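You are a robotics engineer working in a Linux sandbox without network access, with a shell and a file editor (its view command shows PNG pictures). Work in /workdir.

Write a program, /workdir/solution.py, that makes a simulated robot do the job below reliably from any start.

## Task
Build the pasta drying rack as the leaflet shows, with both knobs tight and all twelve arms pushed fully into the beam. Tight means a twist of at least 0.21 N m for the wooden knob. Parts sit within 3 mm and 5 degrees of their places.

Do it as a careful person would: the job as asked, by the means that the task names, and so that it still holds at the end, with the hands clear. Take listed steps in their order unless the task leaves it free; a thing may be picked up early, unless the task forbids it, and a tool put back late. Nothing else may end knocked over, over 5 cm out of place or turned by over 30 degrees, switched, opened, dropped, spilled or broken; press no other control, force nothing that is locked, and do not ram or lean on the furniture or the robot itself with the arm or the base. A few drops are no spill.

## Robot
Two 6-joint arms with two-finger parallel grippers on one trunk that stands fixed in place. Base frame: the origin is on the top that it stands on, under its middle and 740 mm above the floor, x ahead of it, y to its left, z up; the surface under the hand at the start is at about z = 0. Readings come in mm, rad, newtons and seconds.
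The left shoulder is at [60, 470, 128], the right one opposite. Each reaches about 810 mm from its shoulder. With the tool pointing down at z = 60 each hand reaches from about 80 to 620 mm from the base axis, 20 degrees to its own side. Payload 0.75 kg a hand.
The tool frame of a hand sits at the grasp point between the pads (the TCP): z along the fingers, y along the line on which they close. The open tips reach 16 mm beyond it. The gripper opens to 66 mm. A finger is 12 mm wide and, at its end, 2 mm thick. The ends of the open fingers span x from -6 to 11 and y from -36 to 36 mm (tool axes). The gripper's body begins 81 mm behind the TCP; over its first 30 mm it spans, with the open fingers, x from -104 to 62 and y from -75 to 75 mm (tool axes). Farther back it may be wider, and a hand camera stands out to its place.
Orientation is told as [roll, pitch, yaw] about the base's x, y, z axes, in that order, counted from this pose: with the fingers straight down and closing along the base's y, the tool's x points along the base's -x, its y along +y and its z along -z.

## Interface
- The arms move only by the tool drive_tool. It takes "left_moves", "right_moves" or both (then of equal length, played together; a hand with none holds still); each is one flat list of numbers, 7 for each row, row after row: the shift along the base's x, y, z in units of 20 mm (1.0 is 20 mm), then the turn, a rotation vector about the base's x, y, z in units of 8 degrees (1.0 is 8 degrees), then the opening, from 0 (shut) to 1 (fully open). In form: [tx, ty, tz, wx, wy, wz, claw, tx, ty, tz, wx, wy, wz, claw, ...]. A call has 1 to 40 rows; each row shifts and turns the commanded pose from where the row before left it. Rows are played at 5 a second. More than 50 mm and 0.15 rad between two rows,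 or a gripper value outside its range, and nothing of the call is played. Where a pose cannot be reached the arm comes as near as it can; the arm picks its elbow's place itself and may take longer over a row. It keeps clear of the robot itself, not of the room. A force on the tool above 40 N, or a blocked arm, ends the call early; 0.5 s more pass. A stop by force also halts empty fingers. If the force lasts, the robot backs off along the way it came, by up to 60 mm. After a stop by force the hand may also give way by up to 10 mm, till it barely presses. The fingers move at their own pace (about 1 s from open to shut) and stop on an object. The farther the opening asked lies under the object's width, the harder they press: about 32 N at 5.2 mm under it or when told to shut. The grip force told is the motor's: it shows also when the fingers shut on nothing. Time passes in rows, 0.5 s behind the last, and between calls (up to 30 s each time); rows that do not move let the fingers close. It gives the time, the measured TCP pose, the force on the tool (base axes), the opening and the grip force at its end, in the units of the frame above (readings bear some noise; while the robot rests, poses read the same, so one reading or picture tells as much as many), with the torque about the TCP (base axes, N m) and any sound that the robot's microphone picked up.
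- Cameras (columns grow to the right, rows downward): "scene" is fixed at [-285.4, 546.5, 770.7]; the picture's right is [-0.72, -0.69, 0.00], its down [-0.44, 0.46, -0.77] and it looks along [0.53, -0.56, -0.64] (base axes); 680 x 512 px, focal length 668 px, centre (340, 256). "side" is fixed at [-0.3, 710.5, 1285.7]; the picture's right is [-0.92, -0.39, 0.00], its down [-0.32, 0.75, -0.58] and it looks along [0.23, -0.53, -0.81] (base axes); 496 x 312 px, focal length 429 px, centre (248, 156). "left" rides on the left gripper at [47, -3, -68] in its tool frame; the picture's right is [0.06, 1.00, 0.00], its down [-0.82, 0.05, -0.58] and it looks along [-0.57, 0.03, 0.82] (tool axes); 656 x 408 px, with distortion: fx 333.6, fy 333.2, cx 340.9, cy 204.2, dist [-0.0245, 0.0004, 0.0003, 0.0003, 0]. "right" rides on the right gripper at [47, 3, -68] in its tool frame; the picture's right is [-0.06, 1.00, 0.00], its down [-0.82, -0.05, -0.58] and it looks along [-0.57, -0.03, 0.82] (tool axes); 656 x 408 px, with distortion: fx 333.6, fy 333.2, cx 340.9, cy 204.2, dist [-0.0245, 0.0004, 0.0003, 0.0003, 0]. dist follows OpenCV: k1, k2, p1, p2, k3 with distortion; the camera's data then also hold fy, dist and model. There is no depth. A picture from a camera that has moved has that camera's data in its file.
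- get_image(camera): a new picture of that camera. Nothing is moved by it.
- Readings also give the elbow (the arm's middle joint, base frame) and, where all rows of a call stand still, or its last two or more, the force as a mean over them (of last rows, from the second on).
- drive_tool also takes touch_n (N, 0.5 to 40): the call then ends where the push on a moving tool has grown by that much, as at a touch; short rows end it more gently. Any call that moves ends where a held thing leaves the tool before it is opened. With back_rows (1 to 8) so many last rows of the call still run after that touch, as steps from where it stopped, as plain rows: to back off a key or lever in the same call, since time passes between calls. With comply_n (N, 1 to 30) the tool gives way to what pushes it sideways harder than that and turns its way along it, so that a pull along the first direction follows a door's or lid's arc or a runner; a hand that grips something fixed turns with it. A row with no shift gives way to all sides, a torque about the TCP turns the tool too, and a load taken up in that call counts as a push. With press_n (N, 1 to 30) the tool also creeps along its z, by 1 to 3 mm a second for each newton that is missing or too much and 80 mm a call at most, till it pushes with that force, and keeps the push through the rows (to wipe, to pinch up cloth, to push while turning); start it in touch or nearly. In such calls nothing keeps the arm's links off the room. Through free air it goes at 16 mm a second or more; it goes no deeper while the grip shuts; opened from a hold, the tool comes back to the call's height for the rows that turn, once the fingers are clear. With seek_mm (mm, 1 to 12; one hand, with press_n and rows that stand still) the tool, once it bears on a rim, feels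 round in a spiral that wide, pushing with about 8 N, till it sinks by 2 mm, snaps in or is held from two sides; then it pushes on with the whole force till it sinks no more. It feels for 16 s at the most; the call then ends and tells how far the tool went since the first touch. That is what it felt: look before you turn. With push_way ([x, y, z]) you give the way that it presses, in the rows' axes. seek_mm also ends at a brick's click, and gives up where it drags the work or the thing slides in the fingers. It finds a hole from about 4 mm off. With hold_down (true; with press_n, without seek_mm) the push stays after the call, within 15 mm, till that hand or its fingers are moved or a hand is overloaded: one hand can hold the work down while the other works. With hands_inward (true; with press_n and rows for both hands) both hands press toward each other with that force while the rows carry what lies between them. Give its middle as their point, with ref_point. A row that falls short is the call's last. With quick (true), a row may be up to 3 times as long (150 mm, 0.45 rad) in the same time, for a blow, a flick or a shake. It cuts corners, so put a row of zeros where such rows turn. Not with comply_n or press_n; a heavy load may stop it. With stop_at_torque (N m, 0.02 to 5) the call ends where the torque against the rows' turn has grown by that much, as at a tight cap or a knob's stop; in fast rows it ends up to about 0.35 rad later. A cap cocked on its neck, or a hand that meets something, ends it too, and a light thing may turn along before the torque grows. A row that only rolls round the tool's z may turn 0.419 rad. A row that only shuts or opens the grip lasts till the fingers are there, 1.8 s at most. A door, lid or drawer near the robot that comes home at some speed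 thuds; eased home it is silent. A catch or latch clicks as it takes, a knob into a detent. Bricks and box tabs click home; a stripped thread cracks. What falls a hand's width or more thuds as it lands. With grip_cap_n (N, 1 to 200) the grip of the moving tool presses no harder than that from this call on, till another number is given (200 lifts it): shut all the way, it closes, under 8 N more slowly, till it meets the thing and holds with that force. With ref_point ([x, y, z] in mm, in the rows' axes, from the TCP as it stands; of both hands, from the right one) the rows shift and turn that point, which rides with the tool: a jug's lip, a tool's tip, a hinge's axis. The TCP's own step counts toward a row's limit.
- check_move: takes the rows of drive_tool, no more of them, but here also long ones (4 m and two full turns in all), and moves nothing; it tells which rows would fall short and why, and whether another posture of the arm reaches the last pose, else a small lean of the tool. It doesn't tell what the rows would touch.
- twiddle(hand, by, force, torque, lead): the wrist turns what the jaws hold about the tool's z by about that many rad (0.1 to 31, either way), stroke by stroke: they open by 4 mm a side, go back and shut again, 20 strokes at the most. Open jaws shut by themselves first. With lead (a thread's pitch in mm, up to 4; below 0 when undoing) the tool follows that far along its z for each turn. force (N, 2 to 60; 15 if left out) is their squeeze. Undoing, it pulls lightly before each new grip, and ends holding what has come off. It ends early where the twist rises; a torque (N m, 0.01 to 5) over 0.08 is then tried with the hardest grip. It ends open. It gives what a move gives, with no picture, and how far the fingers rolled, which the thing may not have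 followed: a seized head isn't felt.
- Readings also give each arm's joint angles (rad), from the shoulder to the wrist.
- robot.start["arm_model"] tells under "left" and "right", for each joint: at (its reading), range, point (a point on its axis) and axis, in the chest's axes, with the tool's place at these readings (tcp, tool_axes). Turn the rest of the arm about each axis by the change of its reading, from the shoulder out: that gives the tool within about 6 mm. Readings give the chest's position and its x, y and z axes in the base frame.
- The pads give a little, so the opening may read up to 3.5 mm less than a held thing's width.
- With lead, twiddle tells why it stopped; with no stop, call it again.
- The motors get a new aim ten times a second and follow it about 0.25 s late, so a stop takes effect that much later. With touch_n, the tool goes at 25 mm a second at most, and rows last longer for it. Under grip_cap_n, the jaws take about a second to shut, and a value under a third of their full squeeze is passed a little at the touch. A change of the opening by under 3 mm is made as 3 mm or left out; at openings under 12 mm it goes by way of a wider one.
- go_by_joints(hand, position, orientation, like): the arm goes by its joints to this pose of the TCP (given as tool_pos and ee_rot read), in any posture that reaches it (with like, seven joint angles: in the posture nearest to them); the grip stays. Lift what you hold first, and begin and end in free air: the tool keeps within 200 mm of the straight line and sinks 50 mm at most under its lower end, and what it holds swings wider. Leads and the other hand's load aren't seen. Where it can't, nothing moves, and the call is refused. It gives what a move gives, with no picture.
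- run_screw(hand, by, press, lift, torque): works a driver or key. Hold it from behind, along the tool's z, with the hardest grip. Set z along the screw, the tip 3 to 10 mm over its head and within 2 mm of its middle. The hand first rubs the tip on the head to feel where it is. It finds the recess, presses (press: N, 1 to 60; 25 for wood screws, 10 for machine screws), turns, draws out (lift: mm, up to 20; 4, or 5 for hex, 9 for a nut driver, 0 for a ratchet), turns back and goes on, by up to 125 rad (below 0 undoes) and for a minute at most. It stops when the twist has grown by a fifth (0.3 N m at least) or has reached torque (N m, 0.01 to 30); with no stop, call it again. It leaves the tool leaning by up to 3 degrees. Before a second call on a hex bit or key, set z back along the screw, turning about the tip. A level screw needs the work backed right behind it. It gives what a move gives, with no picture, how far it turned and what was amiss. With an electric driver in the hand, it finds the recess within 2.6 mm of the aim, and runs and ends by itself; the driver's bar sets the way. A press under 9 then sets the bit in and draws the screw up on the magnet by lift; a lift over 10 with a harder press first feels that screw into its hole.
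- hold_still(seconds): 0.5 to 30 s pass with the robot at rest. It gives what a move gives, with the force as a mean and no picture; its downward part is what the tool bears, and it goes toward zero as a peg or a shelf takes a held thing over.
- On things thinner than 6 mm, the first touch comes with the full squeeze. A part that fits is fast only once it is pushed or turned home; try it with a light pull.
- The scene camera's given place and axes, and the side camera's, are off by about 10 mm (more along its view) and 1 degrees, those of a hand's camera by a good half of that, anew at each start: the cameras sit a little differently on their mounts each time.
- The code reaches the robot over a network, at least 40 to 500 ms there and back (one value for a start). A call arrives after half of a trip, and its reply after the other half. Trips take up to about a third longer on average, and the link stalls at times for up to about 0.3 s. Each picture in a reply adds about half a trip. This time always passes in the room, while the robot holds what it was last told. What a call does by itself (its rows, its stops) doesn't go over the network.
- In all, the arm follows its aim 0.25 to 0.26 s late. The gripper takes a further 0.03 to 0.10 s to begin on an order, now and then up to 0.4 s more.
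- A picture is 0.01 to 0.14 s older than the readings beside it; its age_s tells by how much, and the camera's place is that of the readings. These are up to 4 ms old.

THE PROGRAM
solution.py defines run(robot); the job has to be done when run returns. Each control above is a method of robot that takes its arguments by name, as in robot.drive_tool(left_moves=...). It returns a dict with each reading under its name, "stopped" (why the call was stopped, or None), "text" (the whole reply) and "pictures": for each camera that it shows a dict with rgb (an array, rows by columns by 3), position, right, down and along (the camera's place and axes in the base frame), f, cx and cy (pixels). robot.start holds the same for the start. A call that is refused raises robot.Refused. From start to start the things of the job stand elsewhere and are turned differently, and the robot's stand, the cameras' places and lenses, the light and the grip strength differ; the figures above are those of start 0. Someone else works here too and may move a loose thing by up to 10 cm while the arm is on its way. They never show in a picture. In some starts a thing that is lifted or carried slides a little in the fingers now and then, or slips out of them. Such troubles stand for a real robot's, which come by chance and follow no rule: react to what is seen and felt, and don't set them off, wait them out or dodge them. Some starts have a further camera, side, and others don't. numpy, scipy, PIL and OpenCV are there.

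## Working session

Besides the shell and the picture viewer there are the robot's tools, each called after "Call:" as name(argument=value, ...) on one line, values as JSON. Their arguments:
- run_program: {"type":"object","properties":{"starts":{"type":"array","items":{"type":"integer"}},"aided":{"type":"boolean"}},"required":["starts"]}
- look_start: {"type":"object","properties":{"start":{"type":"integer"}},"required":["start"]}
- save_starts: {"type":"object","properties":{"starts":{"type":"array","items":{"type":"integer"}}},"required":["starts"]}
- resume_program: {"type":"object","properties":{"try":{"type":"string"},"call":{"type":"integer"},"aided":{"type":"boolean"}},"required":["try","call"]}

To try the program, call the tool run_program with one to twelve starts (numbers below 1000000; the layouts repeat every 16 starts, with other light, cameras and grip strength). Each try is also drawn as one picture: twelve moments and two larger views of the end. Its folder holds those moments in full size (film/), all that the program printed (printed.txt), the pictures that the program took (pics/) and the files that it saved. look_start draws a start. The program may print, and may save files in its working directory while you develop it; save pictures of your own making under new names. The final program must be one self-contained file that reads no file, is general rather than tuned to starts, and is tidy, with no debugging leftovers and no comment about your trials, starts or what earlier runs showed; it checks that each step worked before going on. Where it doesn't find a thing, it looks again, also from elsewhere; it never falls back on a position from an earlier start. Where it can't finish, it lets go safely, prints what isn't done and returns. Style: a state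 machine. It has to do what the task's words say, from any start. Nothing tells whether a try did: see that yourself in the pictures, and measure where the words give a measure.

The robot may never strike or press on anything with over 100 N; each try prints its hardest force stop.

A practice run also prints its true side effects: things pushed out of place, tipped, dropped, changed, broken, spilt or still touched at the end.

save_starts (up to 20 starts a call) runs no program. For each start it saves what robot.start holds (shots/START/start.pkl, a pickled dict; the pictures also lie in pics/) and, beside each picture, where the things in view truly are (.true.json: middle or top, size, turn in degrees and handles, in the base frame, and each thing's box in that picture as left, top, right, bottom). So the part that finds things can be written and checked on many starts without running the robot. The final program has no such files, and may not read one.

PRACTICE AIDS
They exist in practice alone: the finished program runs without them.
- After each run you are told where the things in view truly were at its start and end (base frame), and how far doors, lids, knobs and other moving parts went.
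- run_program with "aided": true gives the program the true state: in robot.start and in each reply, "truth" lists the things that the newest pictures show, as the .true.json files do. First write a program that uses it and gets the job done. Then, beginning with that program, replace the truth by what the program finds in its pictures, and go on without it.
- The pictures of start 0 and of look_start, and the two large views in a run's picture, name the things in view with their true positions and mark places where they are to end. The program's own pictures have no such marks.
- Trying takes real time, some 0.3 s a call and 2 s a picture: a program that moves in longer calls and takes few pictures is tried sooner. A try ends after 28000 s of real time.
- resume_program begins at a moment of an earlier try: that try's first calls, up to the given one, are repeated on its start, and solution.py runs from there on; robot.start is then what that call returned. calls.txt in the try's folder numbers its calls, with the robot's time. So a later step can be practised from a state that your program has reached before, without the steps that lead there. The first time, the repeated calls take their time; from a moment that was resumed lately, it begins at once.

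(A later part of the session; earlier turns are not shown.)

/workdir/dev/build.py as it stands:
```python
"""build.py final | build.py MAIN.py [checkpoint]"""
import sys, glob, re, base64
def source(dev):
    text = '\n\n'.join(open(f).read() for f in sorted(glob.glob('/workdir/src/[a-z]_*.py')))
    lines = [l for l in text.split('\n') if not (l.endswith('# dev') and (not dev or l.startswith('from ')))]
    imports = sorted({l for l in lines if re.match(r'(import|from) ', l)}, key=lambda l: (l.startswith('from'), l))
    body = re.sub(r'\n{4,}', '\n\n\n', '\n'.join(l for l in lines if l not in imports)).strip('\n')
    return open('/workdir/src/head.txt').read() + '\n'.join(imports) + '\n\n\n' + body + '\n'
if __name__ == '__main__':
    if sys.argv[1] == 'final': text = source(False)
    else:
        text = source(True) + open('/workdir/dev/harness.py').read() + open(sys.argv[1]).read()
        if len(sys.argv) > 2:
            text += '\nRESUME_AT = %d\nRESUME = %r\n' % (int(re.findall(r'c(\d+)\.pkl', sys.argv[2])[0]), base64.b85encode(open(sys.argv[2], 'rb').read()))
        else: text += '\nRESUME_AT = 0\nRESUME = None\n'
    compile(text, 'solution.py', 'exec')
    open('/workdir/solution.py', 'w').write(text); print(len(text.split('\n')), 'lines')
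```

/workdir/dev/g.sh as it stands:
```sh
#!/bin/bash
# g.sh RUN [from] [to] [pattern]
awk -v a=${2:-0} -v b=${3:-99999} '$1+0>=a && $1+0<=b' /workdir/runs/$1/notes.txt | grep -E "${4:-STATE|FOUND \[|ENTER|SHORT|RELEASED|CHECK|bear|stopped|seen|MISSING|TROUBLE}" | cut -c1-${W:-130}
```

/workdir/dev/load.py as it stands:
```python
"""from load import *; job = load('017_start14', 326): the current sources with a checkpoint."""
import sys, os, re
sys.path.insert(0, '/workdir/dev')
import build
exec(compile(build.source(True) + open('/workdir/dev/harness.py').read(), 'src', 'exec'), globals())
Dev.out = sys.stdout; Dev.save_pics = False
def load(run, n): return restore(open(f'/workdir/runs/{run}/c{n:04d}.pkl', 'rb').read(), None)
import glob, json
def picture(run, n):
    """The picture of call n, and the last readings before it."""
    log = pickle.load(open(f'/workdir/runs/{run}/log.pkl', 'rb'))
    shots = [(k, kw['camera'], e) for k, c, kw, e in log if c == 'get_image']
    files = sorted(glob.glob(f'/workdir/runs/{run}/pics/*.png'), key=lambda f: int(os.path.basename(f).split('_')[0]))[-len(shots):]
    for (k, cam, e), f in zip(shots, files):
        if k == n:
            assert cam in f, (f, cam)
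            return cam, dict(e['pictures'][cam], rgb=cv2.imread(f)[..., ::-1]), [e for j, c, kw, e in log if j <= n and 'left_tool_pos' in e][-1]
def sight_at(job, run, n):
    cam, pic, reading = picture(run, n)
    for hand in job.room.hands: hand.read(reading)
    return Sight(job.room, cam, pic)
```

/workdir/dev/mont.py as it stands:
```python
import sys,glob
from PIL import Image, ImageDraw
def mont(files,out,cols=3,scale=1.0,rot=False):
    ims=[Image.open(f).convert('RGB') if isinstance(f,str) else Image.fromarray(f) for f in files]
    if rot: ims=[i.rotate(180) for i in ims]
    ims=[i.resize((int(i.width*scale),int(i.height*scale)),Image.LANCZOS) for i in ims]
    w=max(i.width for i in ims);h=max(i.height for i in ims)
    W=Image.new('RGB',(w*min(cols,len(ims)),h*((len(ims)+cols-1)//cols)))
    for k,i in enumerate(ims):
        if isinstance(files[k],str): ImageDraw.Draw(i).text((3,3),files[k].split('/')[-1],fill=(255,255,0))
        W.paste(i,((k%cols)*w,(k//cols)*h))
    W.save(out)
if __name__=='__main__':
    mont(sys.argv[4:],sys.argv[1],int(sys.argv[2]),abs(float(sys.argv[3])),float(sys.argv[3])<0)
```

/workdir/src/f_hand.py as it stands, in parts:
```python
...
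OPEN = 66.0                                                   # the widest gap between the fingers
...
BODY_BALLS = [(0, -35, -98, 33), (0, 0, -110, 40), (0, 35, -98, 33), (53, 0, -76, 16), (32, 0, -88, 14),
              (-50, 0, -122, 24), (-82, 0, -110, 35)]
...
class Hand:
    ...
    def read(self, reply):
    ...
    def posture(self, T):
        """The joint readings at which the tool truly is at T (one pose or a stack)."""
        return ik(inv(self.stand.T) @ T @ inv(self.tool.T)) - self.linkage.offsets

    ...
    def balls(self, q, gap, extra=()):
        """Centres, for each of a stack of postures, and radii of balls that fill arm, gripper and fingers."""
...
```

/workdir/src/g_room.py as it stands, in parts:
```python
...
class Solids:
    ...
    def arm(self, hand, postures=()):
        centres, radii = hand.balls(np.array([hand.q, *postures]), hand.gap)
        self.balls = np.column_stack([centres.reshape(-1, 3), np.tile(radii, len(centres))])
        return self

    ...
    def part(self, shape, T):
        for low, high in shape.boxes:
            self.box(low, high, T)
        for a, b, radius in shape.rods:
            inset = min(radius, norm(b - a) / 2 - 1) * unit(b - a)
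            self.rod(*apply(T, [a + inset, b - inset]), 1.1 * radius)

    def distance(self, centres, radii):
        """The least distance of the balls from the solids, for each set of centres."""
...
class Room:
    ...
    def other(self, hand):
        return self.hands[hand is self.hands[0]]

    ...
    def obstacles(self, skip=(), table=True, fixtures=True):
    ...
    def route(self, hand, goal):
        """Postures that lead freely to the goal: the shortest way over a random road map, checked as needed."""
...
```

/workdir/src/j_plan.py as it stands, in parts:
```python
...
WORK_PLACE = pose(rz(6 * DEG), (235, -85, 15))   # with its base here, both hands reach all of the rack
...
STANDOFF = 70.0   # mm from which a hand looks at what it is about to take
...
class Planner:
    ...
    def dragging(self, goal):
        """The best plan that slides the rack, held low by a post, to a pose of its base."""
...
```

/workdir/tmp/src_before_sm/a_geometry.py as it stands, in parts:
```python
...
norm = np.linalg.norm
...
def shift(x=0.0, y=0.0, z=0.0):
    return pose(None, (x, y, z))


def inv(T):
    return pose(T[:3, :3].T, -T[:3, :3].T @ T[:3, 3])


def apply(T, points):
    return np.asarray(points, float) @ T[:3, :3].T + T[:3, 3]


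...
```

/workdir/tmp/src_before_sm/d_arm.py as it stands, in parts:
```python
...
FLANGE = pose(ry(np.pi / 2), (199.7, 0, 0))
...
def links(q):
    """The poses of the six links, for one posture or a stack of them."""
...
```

View /workdir/runs/038_start19/film.png

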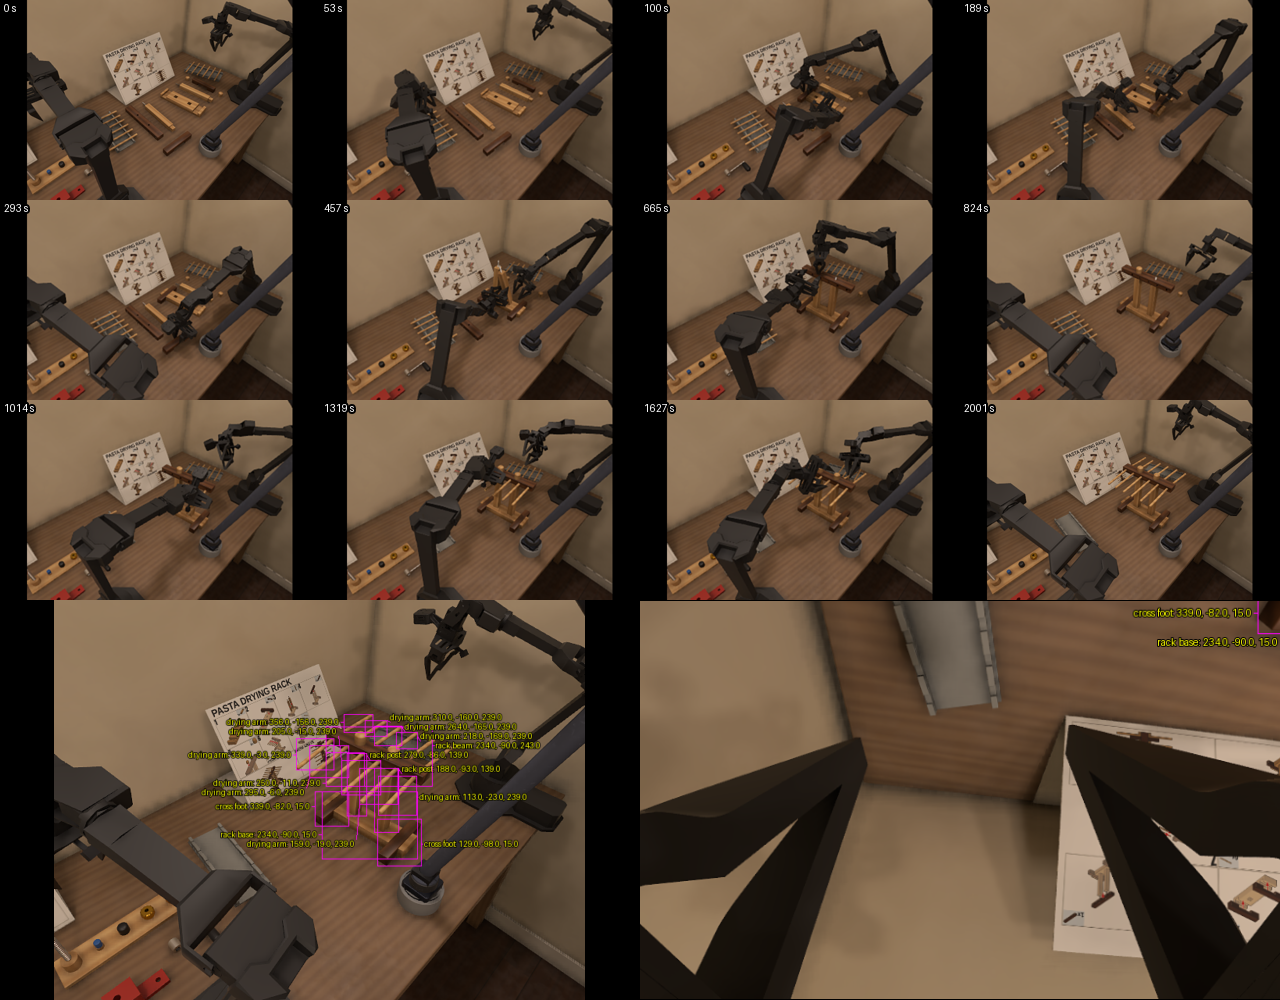

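```bash
cd /workdir; W=700 dev/g.sh 038_start19 487 520 "drive_tool|residual" | sed -e 's/residual right \[.*\] \[.*\] \[/q [/' -e "s/drive_tool {'right_moves'://" -e 's/F\[.*gap/gap/' -e 's/hardest press of base.*far[^/]*//' | cut -c1-330 | awk 'NR<12 || NR>38' ; echo; grep -c "out of reach" runs/038_*/notes.txt; grep -ho "row [0-9]*: [a-z' ]*" runs/038_*/notes.txt | sed 's/row [0-9]*: //' | sort | uniq -c; grep -l "leant" runs/038_*/notes.txt; cat src/d_arm.py
```

```text
487  26} t780.0 p[177.2, -342.2, 205.1] gap65.5 
487   q [ 0.71 -0.6   2.19  0.1   1.59 -2.38]
489  7} t782.4 p[159.2, -365.3, 122.4] gap45.6 the right upper arm leant on something, up to 44 N / / stopped in row 7 (right hand): the arm was blocked (upper arm on something outside); the commanded pose is now the measured one
490  24} t788.0 p[319.1, -444.0, 310.9] gap45.6 
490   q [ 0.1  -0.44  1.74 -0.    1.61  0.  ]
491 drive_tool {'left_moves': 14} t791.7 p[254.1, 86.2, 182.6] gap65.9 
491   residual left [-0.07 -0.81  0.46  0.1  -0.08 -0.24] [-1.  1.  1. -1. -1. -1.] [-0.71  0.09  1.94 -1.13  1.14 -0.37]
493 drive_tool {'left_moves': 14} t795.8 p[312.3, 533.3, 310.1] gap65.9 
493   residual left [-0.   -0.27  0.21  0.3  -0.23 -0.02] [ 1. -1. -1.  1.  1.  1.] [ 0.25 -0.45  1.75 -0.01  1.6  -0.  ]
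494  9} t798.2 p[167.9, -361.2, 95.1] gap65.5 
494   q [ 0.71 -0.6   2.56  0.07  1.2   0.27]
515  5} t831.3 p[169.0, -361.9, 52.7] gap46.0 
515   q [ 0.71 -0.5   2.66  0.06  1.    0.27]
517  5} t833.2 p[170.3, -363.0, 24.2] gap46.0 
517   q [ 0.7  -0.4   2.72  0.07  0.85  0.26]
518  1} t834.0 p[169.9, -363.2, 23.3] gap46.0 
518   q [ 0.7  -0.4   2.72  0.07  0.84  0.26]
519  1} t835.2 p[169.8, -363.5, 22.9] gap26.1 
520  6} t837.0 p[167.9, -362.2, 82.1] gap26.1 
520   q [ 0.71 -0.58  2.6   0.07  1.14  0.27]

runs/038_start16/notes.txt:0
runs/038_start17/notes.txt:0
runs/038_start18/notes.txt:0
runs/038_start19/notes.txt:17
runs/038_start20/notes.txt:0
runs/038_start21/notes.txt:1
runs/038_start22/notes.txt:0
runs/038_start23/notes.txt:0
runs/038_start24/notes.txt:0
runs/038_start25/notes.txt:0
runs/038_start26/notes.txt:0
runs/038_start27/notes.txt:1
      2 joint 
     17 the arm would meet the robot's body
runs/038_start19/notes.txt
from c_match import *  # dev


# ---------------------------------------------------------------- an arm's kinematics, from its shoulder

AXES = np.array([EZ, EY, EY, EX, EY, EX])
CROSS = np.array([skew(axis) for axis in AXES])
OFFSETS = np.array([(0, 0, 0), (0, 0, 0), (59.55, 0, 300), (300, 0, 0), (0, 0, 0), (0, 0, 0)])
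FLANGE = pose(ry(np.pi / 2), (199.7, 0, 0))
LOW = np.array([-2.9, -1.6, 0.52, -2.9, 0.25, -2.9])
HIGH = np.array([2.9, 1.17, 2.95, 2.9, 2.14, 2.9])


def links(q):
    """The poses of the six links, for one posture or a stack of them."""
    angle = (np.asarray(q) - [0, 0, np.pi / 2, 0, 0, 0])[..., None, None]
    T = np.zeros(angle.shape[:-2] + (4, 4))
    T[..., :3, :3] = np.eye(3) + np.sin(angle) * CROSS + (1 - np.cos(angle)) * (CROSS @ CROSS)
    T[..., :3, 3], T[..., 3, 3] = OFFSETS, 1
    for j in range(1, 6):
        T[..., j, :, :] = T[..., j - 1, :, :] @ T[..., j, :, :]
    return T


def fk(q):
    return links(q)[..., 5, :, :] @ FLANGE


def ik(T):
    """The elbow-up posture with the wrist bent forward, for one tool pose or a stack of them."""
    x, y, z = np.moveaxis(T[..., :3, 3] - FLANGE[0, 3] * T[..., :3, 2], -1, 0)
    upper, fore, crank = norm(OFFSETS[2]), norm(OFFSETS[3]), np.arctan2(OFFSETS[2, 0], OFFSETS[2, 2])
    bend = np.arccos(np.clip((x * x + y * y + z * z - upper ** 2 - fore ** 2) / (2 * upper * fore), -1, 1))
    lean = np.arctan2(np.hypot(x, y), z) - np.arctan2(fore * np.sin(bend), upper + fore * np.cos(bend))
    q = np.stack([np.arctan2(y, x), lean - crank, bend + crank] + [0 * x] * 3, -1)
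    M = np.swapaxes(links(q)[..., 2, :3, :3], -1, -2) @ T[..., :3, :3] @ FLANGE[:3, :3].T
    q[..., 3] = np.arctan2(M[..., 1, 0], -M[..., 2, 0])
    q[..., 4] = np.arccos(np.clip(M[..., 0, 0], -1, 1))
    q[..., 5] = np.arctan2(M[..., 0, 1], M[..., 0, 2])
    return q


def leeway(q):
    """How far the joint nearest to the end of its range is from there."""
    return np.minimum(q - LOW, HIGH - q).min(-1)


def jacobian(q):
    """How the tool moves, in its own axes, with each joint."""
    L = links(q)
    tool = L[5] @ FLANGE
    axes = np.einsum('jab,jb->ja', L[:, :3, :3], AXES)
    return np.concatenate([np.cross(axes, tool[:3, 3] - L[:, :3, 3]) @ tool[:3, :3], axes @ tool[:3, :3]], 1).T
```

```bash
cd /workdir && cat > dev/t26.py <<'E'
from load import *
def fold(q):
    L = links(q); B = np.array(BODY_BALLS, float)
    c = apply(inv(L[1]) @ L[5] @ FLANGE, B[:, :3])
    return (norm(c - np.clip(c, 0, (0, 0, 300)), axis=1) - B[:, 3]).min()
rows = []
for f in sorted(glob.glob('../runs/038_*/log.pkl')):
    for n, c, kw, e in pickle.load(open(f, 'rb')):
        for h, s in (('left', 1), ('right', -1)):
            if h + '_moves' in kw:
                q = np.array(e[h + '_joint angles'])[[0, 1, 3, 4, 5, 6]] * [-s, 1, 1, -s, 1, -s]
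                rows.append((round(fold(q)), f[12:19], n, h, "body" in e['text'], 'leant' in e['text']))
for r in sorted(rows)[:40:2]: print(r)
E
cd dev && python3 t26.py; cd ..; W=150 dev/g.sh 038_start21 463 484 "drive_tool|follow|settle" | sed -e "s/drive_tool {'right_moves'://" -e 's/M\[.*gap/gap/'; cd runs/038_start21;  python3 ../../dev/mont.py /workdir/tmp/a.png 2 0.6 v0462_left.jpg v0470_right.jpg v0480_right.jpg v0527_right.jpg
```

```text
(87, 'start19', 496, 'right', False, False)
(89, 'start19', 500, 'right', True, False)
(89, 'start19', 502, 'right', True, False)
(89, 'start19', 504, 'right', False, False)
(91, 'start19', 515, 'right', False, False)
(94, 'start19', 517, 'right', False, False)
(94, 'start19', 520, 'right', False, False)
(96, 'start19', 473, 'right', True, False)
(96, 'start19', 475, 'right', True, False)
(96, 'start19', 478, 'right', True, False)
(96, 'start19', 480, 'right', True, False)
(96, 'start19', 482, 'right', False, False)
(97, 'start19', 471, 'right', True, False)
(99, 'start19', 494, 'right', False, False)
(100, 'start19', 506, 'right', False, False)
(106, 'start19', 468, 'right', False, False)
(111, 'start25', 1101, 'right', False, False)
(116, 'start20', 1022, 'right', False, False)
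(121, 'start19', 511, 'right', False, False)
(123, 'start19', 489, 'right', False, True)
463   follow right beam 19 n64 s0.98 ok  [-0.1 0.8 0.6 | 0.0 0.3 -0.3] chi 7
463   follow right knob 28 n35 s1.00 ok  [-0.2 -0.0 0.1 | -0.1 -0.0 0.0] chi 1
464  1} t788.7 p[190.3, -84.2, 286.2] F[-4.0, -11.1, -2.3] gap26.1 
465  1} t789.5 p[190.5, -83.8, 286.2] F[-1.5, -3.6, 7.4] gap26.1 
466  12} t792.6 p[190.0, -82.6, 284.4] F[-3.1, -8.9, -0.4] gap26.1 
467  1} t793.4 p[190.2, -81.9, 284.2] F[-5.1, -12.2, -0.7] gap26.1 
468  1} t794.4 p[190.9, -80.4, 281.1] F[-3.8, -8.5, -4.0] gap44.1 
469  14} t797.8 p[192.3, -78.9, 278.1] F[2.4, 5.4, 3.8] gap44.1 
470   follow right beam 19 n63 s0.83 ok  [-0.0 4.5 1.2 | -0.3 0.0 0.3] chi 10
470   follow right post 27 n23 s0.61 ok  [-0.0 -3.3 0.4 | 1.2 -0.2 0.5] chi 14
470   follow right knob 28 n69 s0.29 NO  [0.5 0.1 -0.3 | 0.1 -0.1 -0.0] chi 0
470   settle right [-6.4 -5.2 1.0 | 0.4 -0.4 0.0]
471  1} t799.2 p[190.2, -81.4, 274.6] F[5.7, 11.4, 6.6] gap44.1 
471   settle right [-4.3 -2.5 4.3 | -0.4 -0.0 0.4]
472  1} t800.0 p[185.9, -84.3, 277.5] F[1.4, 1.7, -5.3] gap44.1 
472   settle right [0.0 0.4 1.3 | 0.5 0.1 0.2]
473  1} t800.8 p[184.8, -83.5, 278.9] F[1.8, 5.5, -0.2] gap44.1 
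473   settle right [1.3 -0.6 -0.1 | 0.2 -0.0 -0.1]
474  1} t802.0 p[188.7, -84.8, 279.8] F[2.7, 4.2, 0.1] gap25.8 
475  4} t803.5 p[189.4, -83.3, 279.7] F[-0.8, -2.9, 6.0] gap25.8 
476  14} t807.0 p[190.2, -83.7, 278.1] F[-3.0, -8.5, 0.4] gap23.2 
477  1} t807.8 p[190.6, -83.7, 278.0] F[-4.3, -10.2, -0.2] gap23.2 
478  1} t808.8 p[190.5, -80.9, 275.7] F[-0.2, 1.6, 2.9] gap44.1 
479  14} t812.2 p[184.3, -79.1, 277.9] F[-1.0, 1.6, 4.3] gap43.8 
480   follow right beam 19 n61 s0.45 NO  [1.2 2.3 0.1 | 0.3 -0.0 -0.3] chi 3
480   follow right knob 28 n47 s0.56 NO  [1.9 7.1 -13.0 | -0.3 0.1 -0.9] chi 30
480   settle right [1.8 -4.9 0.4 | -0.7 -0.1 0.0]
481  1} t813.4 p[183.7, -79.8, 276.8] F[3.7, 13.3, 9.0] gap44.1 
481   settle right [2.2 -4.1 1.6 | -0.8 -0.2 -0.6]
482  1} t814.2 p[184.0, -82.5, 277.2] F[-1.6, 4.4, -3.1] gap43.8 
482   settle right [1.9 -1.4 1.3 | -0.1 -0.3 -0.2]
483  1} t815.1 p[186.8, -85.5, 279.3] F[-3.7, -2.3, -6.8] gap44.1 
483   settle right [-0.8 1.8 -1.2 | 0.4 -0.0 0.5]
484  1} t816.5 p[193.1, -87.5, 279.7] F[1.5, 4.5, 1.5] gap0.0 
```

View /workdir/tmp/a.png

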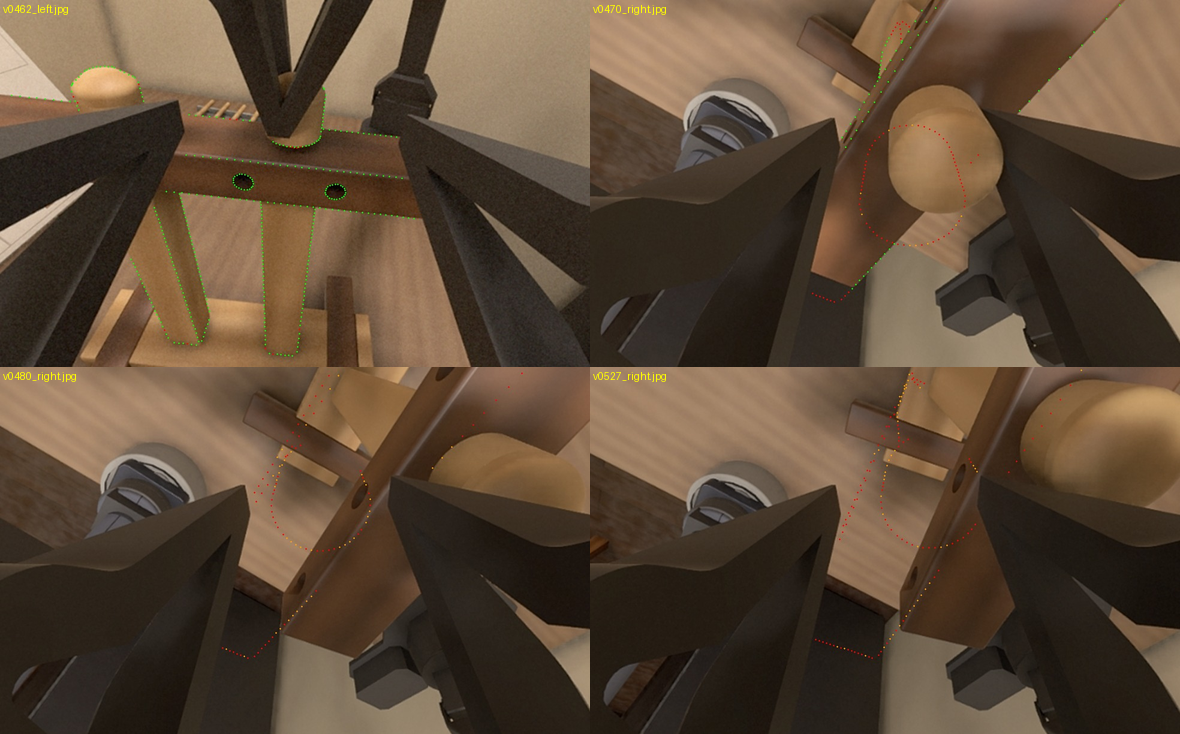

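```bash
cd /workdir && python3 - <<'E'
import pickle
log = pickle.load(open('runs/038_start19/log.pkl','rb'))
for n,c,kw,e in log:
    if n in (483,484,485,487,489): print(n, e['right_tool_pos'], e['right_joint angles'], e['right_elbow'], [l for l in e['text'].split('\n') if not l.startswith(('left_','right_','clock','chest'))])
E
grep "out of reach" runs/038_start21/notes.txt runs/038_start27/notes.txt | sed 's/F\[.*gap/gap/' | cut -c1-400;  W=220 dev/g.sh 038_start21 425 464 "residual right"
```

```text
483 [165.2, -364.6, 73.8] [0.703, -0.565, 0.0, 2.623, 0.07, 1.115, -2.363] [-23.9, -540.9, 413.1] ["right joints allow a turn about the tool's z of: [5.411, -0.698]"]
484 [369.9, -413.3, 412.3] [0.215, -0.152, 0.0, 1.117, -0.056, 1.899, 0.052] [73.0, -466.8, 434.0] ["right joints allow a turn about the tool's z of: [2.967, -2.967]"]
485 [280.1, -168.0, 331.2] [0.6, 0.105, 0.0, 1.253, 0.719, 1.894, 0.81] [134.9, -419.0, 420.2] ["right joints allow a turn about the tool's z of: [2.094, -3.84]"]
487 [177.2, -342.2, 205.1] [0.712, -0.6, 0.0, 2.19, 0.101, 1.588, -2.382] [-31.1, -549.0, 408.9] ["right joints allow a turn about the tool's z of: [5.411, -0.524]"]
489 [159.2, -365.3, 122.4] [0.707, -0.634, 0.0, 2.487, 0.079, 1.363, -2.36] [-38.9, -553.9, 405.2] ["right joints allow a turn about the tool's z of: [5.411, -0.698]", 'the right upper arm leant on something, up to 44 N', 'hardest press of base, trunk or arm so far: 44 N', 'stops so far: 1', 'stopped in row 7 (right hand): the arm was blocked (upper arm on something outside); the commanded pose is now the measured one']
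runs/038_start21/notes.txt:425 drive_tool {'right_moves': 13} t715.6 p[281.5, -82.8, 332.5] gap42.3 right hand out of reach, approached as far as the arm can: row 9 (row 9: joint 5 at its end (1 is at the shoulder); short by 4.0 mm and 0.0 rad)
runs/038_start27/notes.txt:539 drive_tool {'right_moves': 14} t1057.8 p[278.8, -70.5, 328.6] gap42.2 right hand out of reach, approached as far as the arm can: row 12 (row 12: joint 5 at its end (1 is at the shoulder); short by 12.0 mm and 0.017 rad) / stops so far: 4, the hardest at 42 N
425   residual right [  0.16   5.29 -12.73  -0.09   7.64   0.01] [-0.66  1.   -1.    0.52  1.    0.44] [ 1.03  0.53  0.42  0.06  2.19 -2.53]
426   residual right [-1.36 -0.04 -1.71  0.8   1.79 -1.51] [-1. -1.  1. -1. -1.  1.] [ 0.12 -0.45  1.77 -0.01  1.57  0.03]
427   residual right [-0.56 -1.53 -0.15 -0.02  1.05  0.45] [ 1.  1.  1.  1. -1.  1.] [ 0.37 -0.04  1.92  0.97  1.5   0.94]
429   residual right [-1.53  0.05 -1.58  0.93  1.5  -1.6 ] [-1. -1. -1. -1.  1. -1.] [ 0.12 -0.46  1.78 -0.02  1.58  0.03]
439   residual right [-0.46 -0.16 -1.53  0.2   1.69 -1.08] [-1.  1. -1. -1. -1. -1.] [-0.04  0.26  1.35 -0.28  1.23 -1.94]
441   residual right [-0.47 -0.77 -0.45  0.16  1.35 -0.6 ] [1. 1. 1. 1. 1. 1.] [ 0.12  0.47  1.38  0.05  1.3  -1.5 ]
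443   residual right [-0.42 -0.77 -0.38 -0.24  1.55 -0.53] [-1.    1.    1.    1.   -1.    0.65] [ 0.12  0.5   1.45  0.06  1.19 -1.51]
445   residual right [-0.32 -0.93 -0.11 -0.3   1.33 -0.48] [-0.71  1.    1.   -0.69 -1.    0.64] [ 0.11  0.54  1.48  0.05  1.12 -1.51]
447   residual right [-0.21 -0.52 -0.54  0.08  1.45 -0.69] [-1.   -1.   -1.   -0.7   1.    0.55] [ 0.11  0.47  1.4   0.05  1.28 -1.5 ]
448   residual right [ 0.18 -0.14 -0.76 -0.13  1.37 -0.01] [ 1. -1. -1.  1. -1.  1.] [ 1.29  0.    1.28 -0.07  1.61 -1.99]
452   residual right [ 0.27 -0.1  -1.06 -0.33  1.75  0.22] [ 1.   -1.    1.   -0.64 -1.    1.  ] [ 1.29 -0.01  1.38 -0.07  1.56 -1.98]
455   residual right [ 0.25 -0.21 -0.6  -0.17  0.97 -0.07] [ 1.   -1.   -1.   -0.83  0.81  1.  ] [ 1.29 -0.01  1.36 -0.07  1.57 -1.97]
456   residual right [ 0.12 -0.3  -0.59 -0.17  1.15 -0.01] [ 1.   -1.    1.   -0.23 -1.    0.28] [ 1.29 -0.02  1.37 -0.07  1.56 -1.98]
```

```bash
cd /workdir && grep -h "FOUND \[" runs/038_*/notes.txt; ls runs/038_start19/film | tr '\n' ' '; ls runs/038_start19/pics | head -5; python3 - <<'E'
import pickle, glob, numpy as np
rows=[]
for f in sorted(glob.glob('runs/0[0-3]*/log.pkl')):
    try: log = pickle.load(open(f,'rb'))
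    except Exception: continue
    for h in ('left','right'):
        best = min(((e[h+'_joint angles'][1], e[h+'_joint angles'][0], n) for n,c,kw,e in log if h+'_joint angles' in e), default=None)
        if best: rows.append((best, h, f[5:17]))
for r in sorted(rows)[:10]: print(r)
E
grep -l "leant" runs/*/notes.txt
```

```text
22 FOUND [1, 1, 2, 2, 10, 2] 712.008987337725 -640.0
22 FOUND [1, 1, 2, 2, 11, 2] 712.6888405353343 -630.0
22 FOUND [1, 1, 2, 2, 10, 1] 759.930958297517 -688.0
22 FOUND [1, 1, 2, 2, 11, 2] 710.5288783110285 -634.0
22 FOUND [1, 1, 2, 2, 12, 2] 751.9300699817271 -682.0
22 FOUND [1, 1, 1, 1, 11, 1] 759.8384697647232 -684.0
22 FOUND [1, 1, 2, 2, 11, 2] 761.3774705659047 -630.0
22 FOUND [1, 1, 2, 2, 11, 2] 759.8323086435289 -686.0
22 FOUND [1, 1, 2, 2, 9, 2] 711.156323514145 -636.0
22 FOUND [1, 1, 2, 2, 11, 2] 757.1263866626219 -682.0
22 FOUND [1, 0, 2, 2, 10, 2] 762.3432217920252 -684.0
22 FOUND [1, 1, 2, 2, 11, 2] 754.5443905886019 -682.0
00_0s.png 01_53s.png 02_100s.png 03_189s.png 04_293s.png 05_457s.png 06_665s.png 07_824s.png 08_1014s.png 09_1319s.png 10_1627s.png 11_2001s.png 000_left.json
000_left.png
000_right.json
000_right.png
000_scene.json
runs/038_start19/notes.txtTraceback (most recent call last):
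  File "<stdin>", line 7, in <module>
  File "<stdin>", line 7, in <genexpr>
TypeError: argument of type 'int' is not iterable
```

```bash
cd /workdir; python3 - <<'E'
import pickle, glob, numpy as np, re
for f in sorted(glob.glob('runs/038*/log.pkl')):
    log = pickle.load(open(f,'rb'))
    wall = re.findall(r'FOUND \[.*\] \S+ (\S+)', open(f.replace('log.pkl','notes.txt')).read())[0]
    es = [(n, e) for n,c,kw,e in log if 'right_elbow' in e]
    n, e = min(es, key=lambda x: x[1]['right_elbow'][1])
    print(f[5:16], wall, n, e['right_elbow'], e['right_joint angles'][:4], 'min q1', min(e['right_joint angles'][1] for n, e in es))
E
python3 dev/mont.py tmp/a.png 2 1 runs/038_start19/film/07_824s.png runs/038_start19/pics/000_side.png 2>/dev/null || cp runs/038_start19/film/07_824s.png tmp/a.png
```

```text
038_start16 -640.0 433 [-29.1, -533.2, 413.9] [0.614, -0.56, 0.0, 2.293] min q1 -0.665
038_start17 -630.0 567 [-69.9, -535.9, 396.9] [0.468, -0.691, 0.0, 2.264] min q1 -0.693
038_start18 -688.0 784 [-39.0, -584.0, 394.1] [0.855, -0.71, 0.0, 2.302] min q1 -0.744
038_start19 -634.0 489 [-38.9, -553.9, 405.2] [0.707, -0.634, 0.0, 2.487] min q1 -1.049
038_start20 -682.0 755 [-32.9, -585.0, 395.9] [0.89, -0.698, 0.0, 2.29] min q1 -0.77
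038_start21 -684.0 717 [-86.1, -558.1, 381.9] [0.541, -0.785, 0.0, 2.138] min q1 -0.785
038_start22 -630.0 953 [-0.2, -544.2, 419.0] [0.888, -0.511, 0.0, 2.037] min q1 -0.7
038_start23 -686.0 109 [53.0, -528.1, 427.8] [1.45, -0.387, 0.0, 2.449] min q1 -0.485
038_start24 -636.0 5 [21.0, -506.0, 429.0] [0.735, -0.37, 0.0, 1.869] min q1 -0.456
038_start25 -682.0 859 [-43.1, -578.0, 395.1] [0.808, -0.707, 0.0, 2.302] min q1 -0.787
038_start26 -684.0 9 [166.2, -480.0, 414.8] [-0.091, 0.161, 0.0, 1.321] min q1 -0.454
038_start27 -682.0 337 [20.0, -539.1, 423.2] [1.038, -0.461, 0.0, 2.065] min q1 -0.463
```

View /workdir/tmp/a.png

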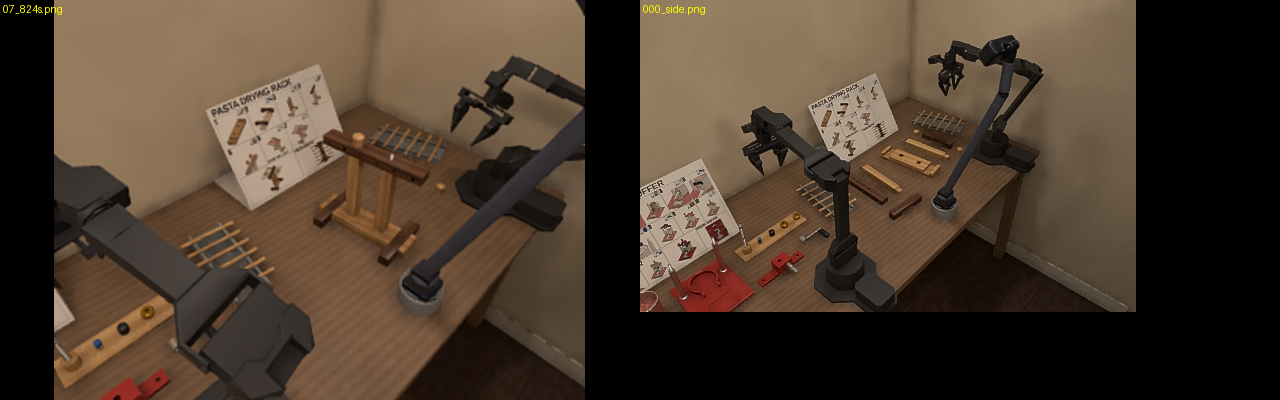

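```bash
cd /workdir && cat dev/t21.py; W=170 dev/g.sh 038_start20 160 186 "STATE|TROUBLE|drive_tool|drag" | sed -e 's/F\[.*gap/gap/' ; cat dev/dry.py
```

```text
from load import *
job = load(sys.argv[1], int(sys.argv[2])); room = job.room; pl = job.planner; seat = next(s for s in job.seats if not s.done)
print(seat.kind, (pl.holder(seat) @ seat.T)[:3, 3], room.leaflet.place, room.back_wall, room.right_wall)
for part in job.loose(seat.kind)[::int(sys.argv[3]) if len(sys.argv) > 3 else 1]:
    choices, own = grasps(part.kind, part.world)
    for hand in room.hands:
        t = pl.taking(hand, part, part.world, choices)
        if leeway(hand.posture(part.world @ choices)).max() < -.3: continue
        print(part.place.round(), hand.name, 'take', t, 'fit', pl.fitting(hand, part, seat, choices)[0])
        if not np.isfinite(t).any():
            for z in (0, -STANDOFF):
                q = hand.posture(part.world @ choices @ shift(z=z)); print(np.c_[q, room.obstacles([part], table=False).distance(*hand.balls(q, WIDTHS[part.kind] + 18))])
160 drive_tool {'right_moves': 5} t310.5 p[299.4, -177.0, 144.6] gap29.2 
161 drive_tool {'right_moves': 22} t315.8 p[323.7, -153.3, 145.6] gap29.2 
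162 drive_tool {'right_moves': 6} t317.8 p[324.9, -154.8, 144.2] gap29.2 
164 STATE fasten post 3
165 drive_tool {'right_moves': 6} t321.3 p[325.1, -152.8, 138.2] gap29.2 
166 drive_tool {'right_moves': 4} t322.9 p[324.3, -152.1, 136.4] gap29.2 
167 drive_tool {'right_moves': 1} t324.1 p[323.9, -152.1, 135.1] gap29.2 
168 drive_tool {'right_moves': 1} t325.1 p[323.7, -152.0, 133.9] gap29.2 
169 drive_tool {'right_moves': 5} t327.0 p[323.9, -153.7, 130.9] gap29.4 
170 drive_tool {'right_moves': 1} t328.0 p[323.5, -154.0, 130.6] gap29.4 
171 drive_tool {'right_moves': 5} t329.8 p[323.4, -154.0, 130.5] gap29.4 
172 drive_tool {'right_moves': 1} t331.0 p[323.3, -154.1, 130.4] gap44.5 
173 drive_tool {'right_moves': 5} t332.9 p[285.6, -151.6, 145.4] gap44.5 
173 STATE check post 3
174 drive_tool {'left_moves': 7} t335.3 p[302.0, -70.5, 72.6] gap66.0 
175 STATE choose post 3
175 STATE shift_rack beam 4
176 drive_tool {'left_moves': 18} t340.6 p[312.2, 533.4, 310.9] gap66.0 
176 TROUBLE no free way for the right arm
176 STATE recover beam 4
177 drive_tool {'right_moves': 28} t348.0 p[318.4, -443.8, 312.6] gap66.0 
178 drive_tool {'right_moves': 12} t351.4 p[352.7, -285.7, 231.4] gap66.0 
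179 STATE choose beam 4
179 STATE shift_rack beam 4
180 drive_tool {'right_moves': 26} t358.3 p[424.6, -214.4, 105.2] gap66.0 
182 drive_tool {'right_moves': 5} t360.7 p[427.3, -182.5, 82.0] gap48.0 
184 drive_tool {'right_moves': 5} t363.2 p[427.3, -159.5, 66.2] gap48.0 
185 drive_tool {'right_moves': 1} t364.2 p[428.7, -157.0, 65.6] gap48.0 
186 drive_tool {'right_moves': 1} t365.6 p[428.6, -156.1, 65.3] gap29.4 
186   drag [-142.5 61.3 0.0 | 0.0 0.0 7.7] [-0.0 -0.0 0.0 | -0.0 -0.0 0.0]
"""Runs solution.py against a kinematic stand-in (start pictures only) to catch plain bugs."""
import sys, os, pickle, runpy, numpy as np, kin
from scipy.spatial.transform import Rotation as Rot
class Dry:
    class Refused(Exception): pass
    def __init__(s, st):
        s.start = st; s.was = {}; s.T = {h: kin.read_pose(st, h) for h in kin.SH}; s.gap = {h: st[h + '_finger_gap'] for h in kin.SH}; s.t = 0
    def reply(s):
        r = dict(s.start, stopped=None, text='', pictures={}, clock=s.t)
        for h, T in s.T.items():
            q = kin.ik(h, T)[0] * kin.SG[h]
            r.update({h + '_tool_pos': T[:3, 3].round(1).tolist(), h + '_ee_rot': Rot.from_matrix(T[:3, :3] @ kin.DOWN).as_euler('xyz'), h + '_joint angles': np.insert(q, 2, 0), h + '_finger_gap': s.gap[h]})
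        return r
    def drive_tool(s, **kw):
        for h in kin.SH:
            rows = np.reshape(kw.get(h + '_moves', []), (-1, 7)); assert len(rows) <= 40
            for r in rows:
                assert np.linalg.norm(r[:3]) <= 2.5 and np.linalg.norm(r[3:6]) * np.radians(8) <= (.15 if r[:3].any() else .419), r
                s.T[h] = kin.pose(kin.rmat(r[3:6] * np.radians(8)) @ s.T[h][:3, :3], s.T[h][:3, 3] + 20 * r[:3]); s.gap[h] = 66 * r[6] if r[6] else (s.gap[h] - 19 if s.was.get(h) else s.gap[h]); s.was[h] = r[6]; s.t += .2
        s.t += .6
        return s.reply()
    def get_image(s, camera): return {'pictures': {camera: s.start['pictures'][camera]}}
    def __getattr__(s, n): return lambda **kw: s.reply()
os.makedirs('/workdir/tmp/dry', exist_ok=True); os.chdir('/workdir/tmp/dry'); os.system('rm -f *')
g = {'__name__': 'sol'}; exec(compile(open('/workdir/solution.py').read(), '/workdir/solution.py', 'exec'), g)
st = pickle.load(open(f'/workdir/shots/{sys.argv[1]}/start.pkl', 'rb'))
if len(sys.argv) > 2:
    st.update({k: v for k, v in [e for n, c, kw, e in pickle.load(open(f'/workdir/runs/{sys.argv[2]}/log.pkl', 'rb')) if n <= g['RESUME_AT'] and 'clock' in e][-1].items() if k != 'pictures'})
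g['Sight'].follow = lambda *a, **k: True
g['run'](Dry(st))
```

```bash
cd /workdir/dev && cat > t27.py <<'E'
from load import *
import time
for run_, n, m in (('038_start20', 175, 176), ('038_start16', 209, 210), ('038_start18', 205, 206), ('038_start22', 197, 198), ('038_start27', 217, 218)):
    job = load(run_, n); room = job.room
    plan = job.planner.dragging(WORK_PLACE)
    e = [e for k, c, kw, e in pickle.load(open(f'../runs/{run_}/log.pkl', 'rb')) if k == m][0]
    for h in room.hands: h.read(e)
    hand = plan.hand; gap = hand.gap; hand.opening = OPEN
    goal = hand.posture(plan.part.world @ plan.grasp @ shift(z=-STANDOFF))
    solids = room.obstacles().arm(room.other(hand))
    print(run_, hand.q, goal, solids.distance(*hand.balls(np.array([hand.q, goal]), OPEN)), solids.distance(*hand.balls(np.array([hand.q]), gap)))
    t = time.time()
    try: print(len(room.route(hand, goal)))
    except Trouble as x: print(x)
    print('%.1f s' % (time.time() - t))
E
python3 t27.py
```

```text
038_start20 [ 1.45  0.16  2.12 -1.31  1.3  -0.86] [0.25 0.27 1.97 1.21 1.01 1.14] [22.93 32.98] [17.73]
no free way for the right arm
1.2 s
038_start16 [ 1.65  0.17  2.09 -1.2   1.4  -0.87] [0.34 0.08 2.24 1.31 0.87 1.05] [24.28 33.93] [18.09]
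no free way for the right arm
1.2 s
038_start18 [ 1.53 -0.02  2.37 -1.41  1.17 -0.84] [0.26 0.28 1.94 1.13 1.15 1.07] [22.58 32.88] [16.17]
no free way for the right arm
1.1 s
038_start22 [ 1.48  0.02  2.34 -1.51  1.16 -0.84] [0.27 0.33 1.87 1.04 1.15 1.11] [21.52 33.74] [15.33]
no free way for the right arm
1.1 s
038_start27 [ 1.46  0.27  1.94 -1.2   1.42 -0.83] [0.26 0.12 2.19 1.34 0.8  1.18] [21.96 33.63] [15.43]
no free way for the right arm
1.1 s
```

```bash
cd /workdir/dev && cat edit.py; for s in 23 24 27 17; do W=100 ./g.sh 038_start$s 0 9999 "STATE|TROUBLE" | grep -B1 -m1 "no hand can take"; done
```

```text
def sub(f, a, b):
    f = '/workdir/src/' + f + '.py' if '/' not in f else f
    s = open(f).read(); assert s.count(a) == 1, (f, s.count(a), a); open(f, 'w').write(s.replace(a, b))
def span(f, a, b, new):
    f = '/workdir/src/' + f + '.py' if '/' not in f else f
    s = open(f).read(); assert s.count(a) == 1, (f, s.count(a), a); i = s.index(a); j = s.index(b, i + len(a)) if b else len(s)
    open(f, 'w').write(s[:i] + new + s[j:])
224 STATE choose beam 4
224 TROUBLE no hand can take the beam
158 STATE choose post 2
158 TROUBLE no hand can take the post
536 STATE choose knob 5
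536 TROUBLE no hand can take the knob
775 STATE choose arm 11
775 TROUBLE no hand can take the arm
```

```bash
cd /workdir/dev; python3 t21.py 038_start23 224 | cut -c1-260 | head -30; python3 t21.py 038_start24 158 | cut -c1-300 | grep -v "^ *\[\[\? *-\?[0-9]\.[0-9 ][0-9 ] " | head; python3 t21.py 038_start17 775 6 | cut -c1-200 | head -16
```

```text
beam [237.07 -85.36 243.12] [ 544.51 -171.76    0.  ] 759.8323086435289 -686.0
[627. 205.  13.] left take [inf inf inf inf inf inf inf inf inf inf inf inf inf inf inf inf inf inf inf inf inf inf] fit [inf inf inf inf inf inf inf inf inf inf inf inf inf inf inf inf inf inf inf inf inf inf]
[[ -0.18   1.15   0.6   -0.88   1.41  -1.55 -40.34]
 [ -0.22   1.14   0.53  -0.69   1.43  -1.67 -25.4 ]
 [ -0.27   1.19   0.37  -0.51   1.51  -1.79  -0.59]
 [ -0.32   1.24   0.2   -0.33   1.63  -1.89  22.84]
 [ -0.38   1.23   0.2   -0.16   1.68  -1.94  44.02]
 [ -0.43   1.23   0.2    0.01   1.73  -1.97  44.17]
 [ -0.49   1.23   0.2    0.17   1.79  -2.    43.85]
 [ -0.54   1.25   0.2    0.34   1.85  -2.01  43.11]
 [ -0.58   1.27   0.2    0.49   1.91  -2.02  41.97]
 [ -0.62   1.31   0.2    0.65   1.97  -2.01  36.29]
 [ -0.65   1.34   0.2    0.81   2.02  -1.99  26.1 ]
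 [ -0.18   1.14   0.6   -0.88   1.41   1.58  -9.91]
 [ -0.23   1.14   0.52  -0.69   1.43   1.46   8.22]
 [ -0.28   1.21   0.31  -0.5    1.54   1.32  29.45]
 [ -0.33   1.24   0.2   -0.33   1.63   1.24  43.52]
 [ -0.39   1.23   0.2   -0.16   1.67   1.2   44.08]
 [ -0.44   1.23   0.2    0.01   1.73   1.16  44.15]
 [ -0.5    1.24   0.2    0.17   1.79   1.14  43.76]
 [ -0.54   1.25   0.2    0.33   1.85   1.12  42.02]
 [ -0.59   1.28   0.2    0.49   1.91   1.12  38.63]
 [ -0.63   1.31   0.2    0.65   1.96   1.12  32.82]
 [ -0.66   1.35   0.2    0.81   2.02   1.14  22.4 ]]
[[ -0.09   1.08   0.59  -0.86   1.53  -1.55 -50.11]
 [ -0.15   1.07   0.49  -0.69   1.56  -1.68 -26.5 ]
 [ -0.21   1.17   0.2   -0.51   1.7   -1.84   1.25]
 [ -0.28   1.14   0.2   -0.34   1.74  -1.89  30.72]
 [ -0.36   1.12   0.2   -0.16   1.79  -1.94  48.75]
 [ -0.43   1.12   0.2    0.01   1.84  -1.97  48.82]
post [ 168.7  -141.22  130.02] [ 512.32 -138.72    0.  ] 711.156323514145 -636.0
[ 315. -277.   15.] right take [inf inf inf inf inf inf inf inf inf inf inf inf inf inf inf inf inf inf inf inf inf inf] fit [1.9  1.55 1.17 1.41 1.98 2.57  inf  inf  inf  inf  inf 1.09 0.75 0.38 0.61 1.19 1.85  inf  inf  inf  inf  inf]
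arm [345.8    4.78 243.08] [ 511.37 -127.31    0.  ] 712.6888405353343 -630.0
[ 279. -508.   19.] right take [ inf  inf  inf 0.49 0.51 0.52] fit [inf inf inf inf inf inf]
```

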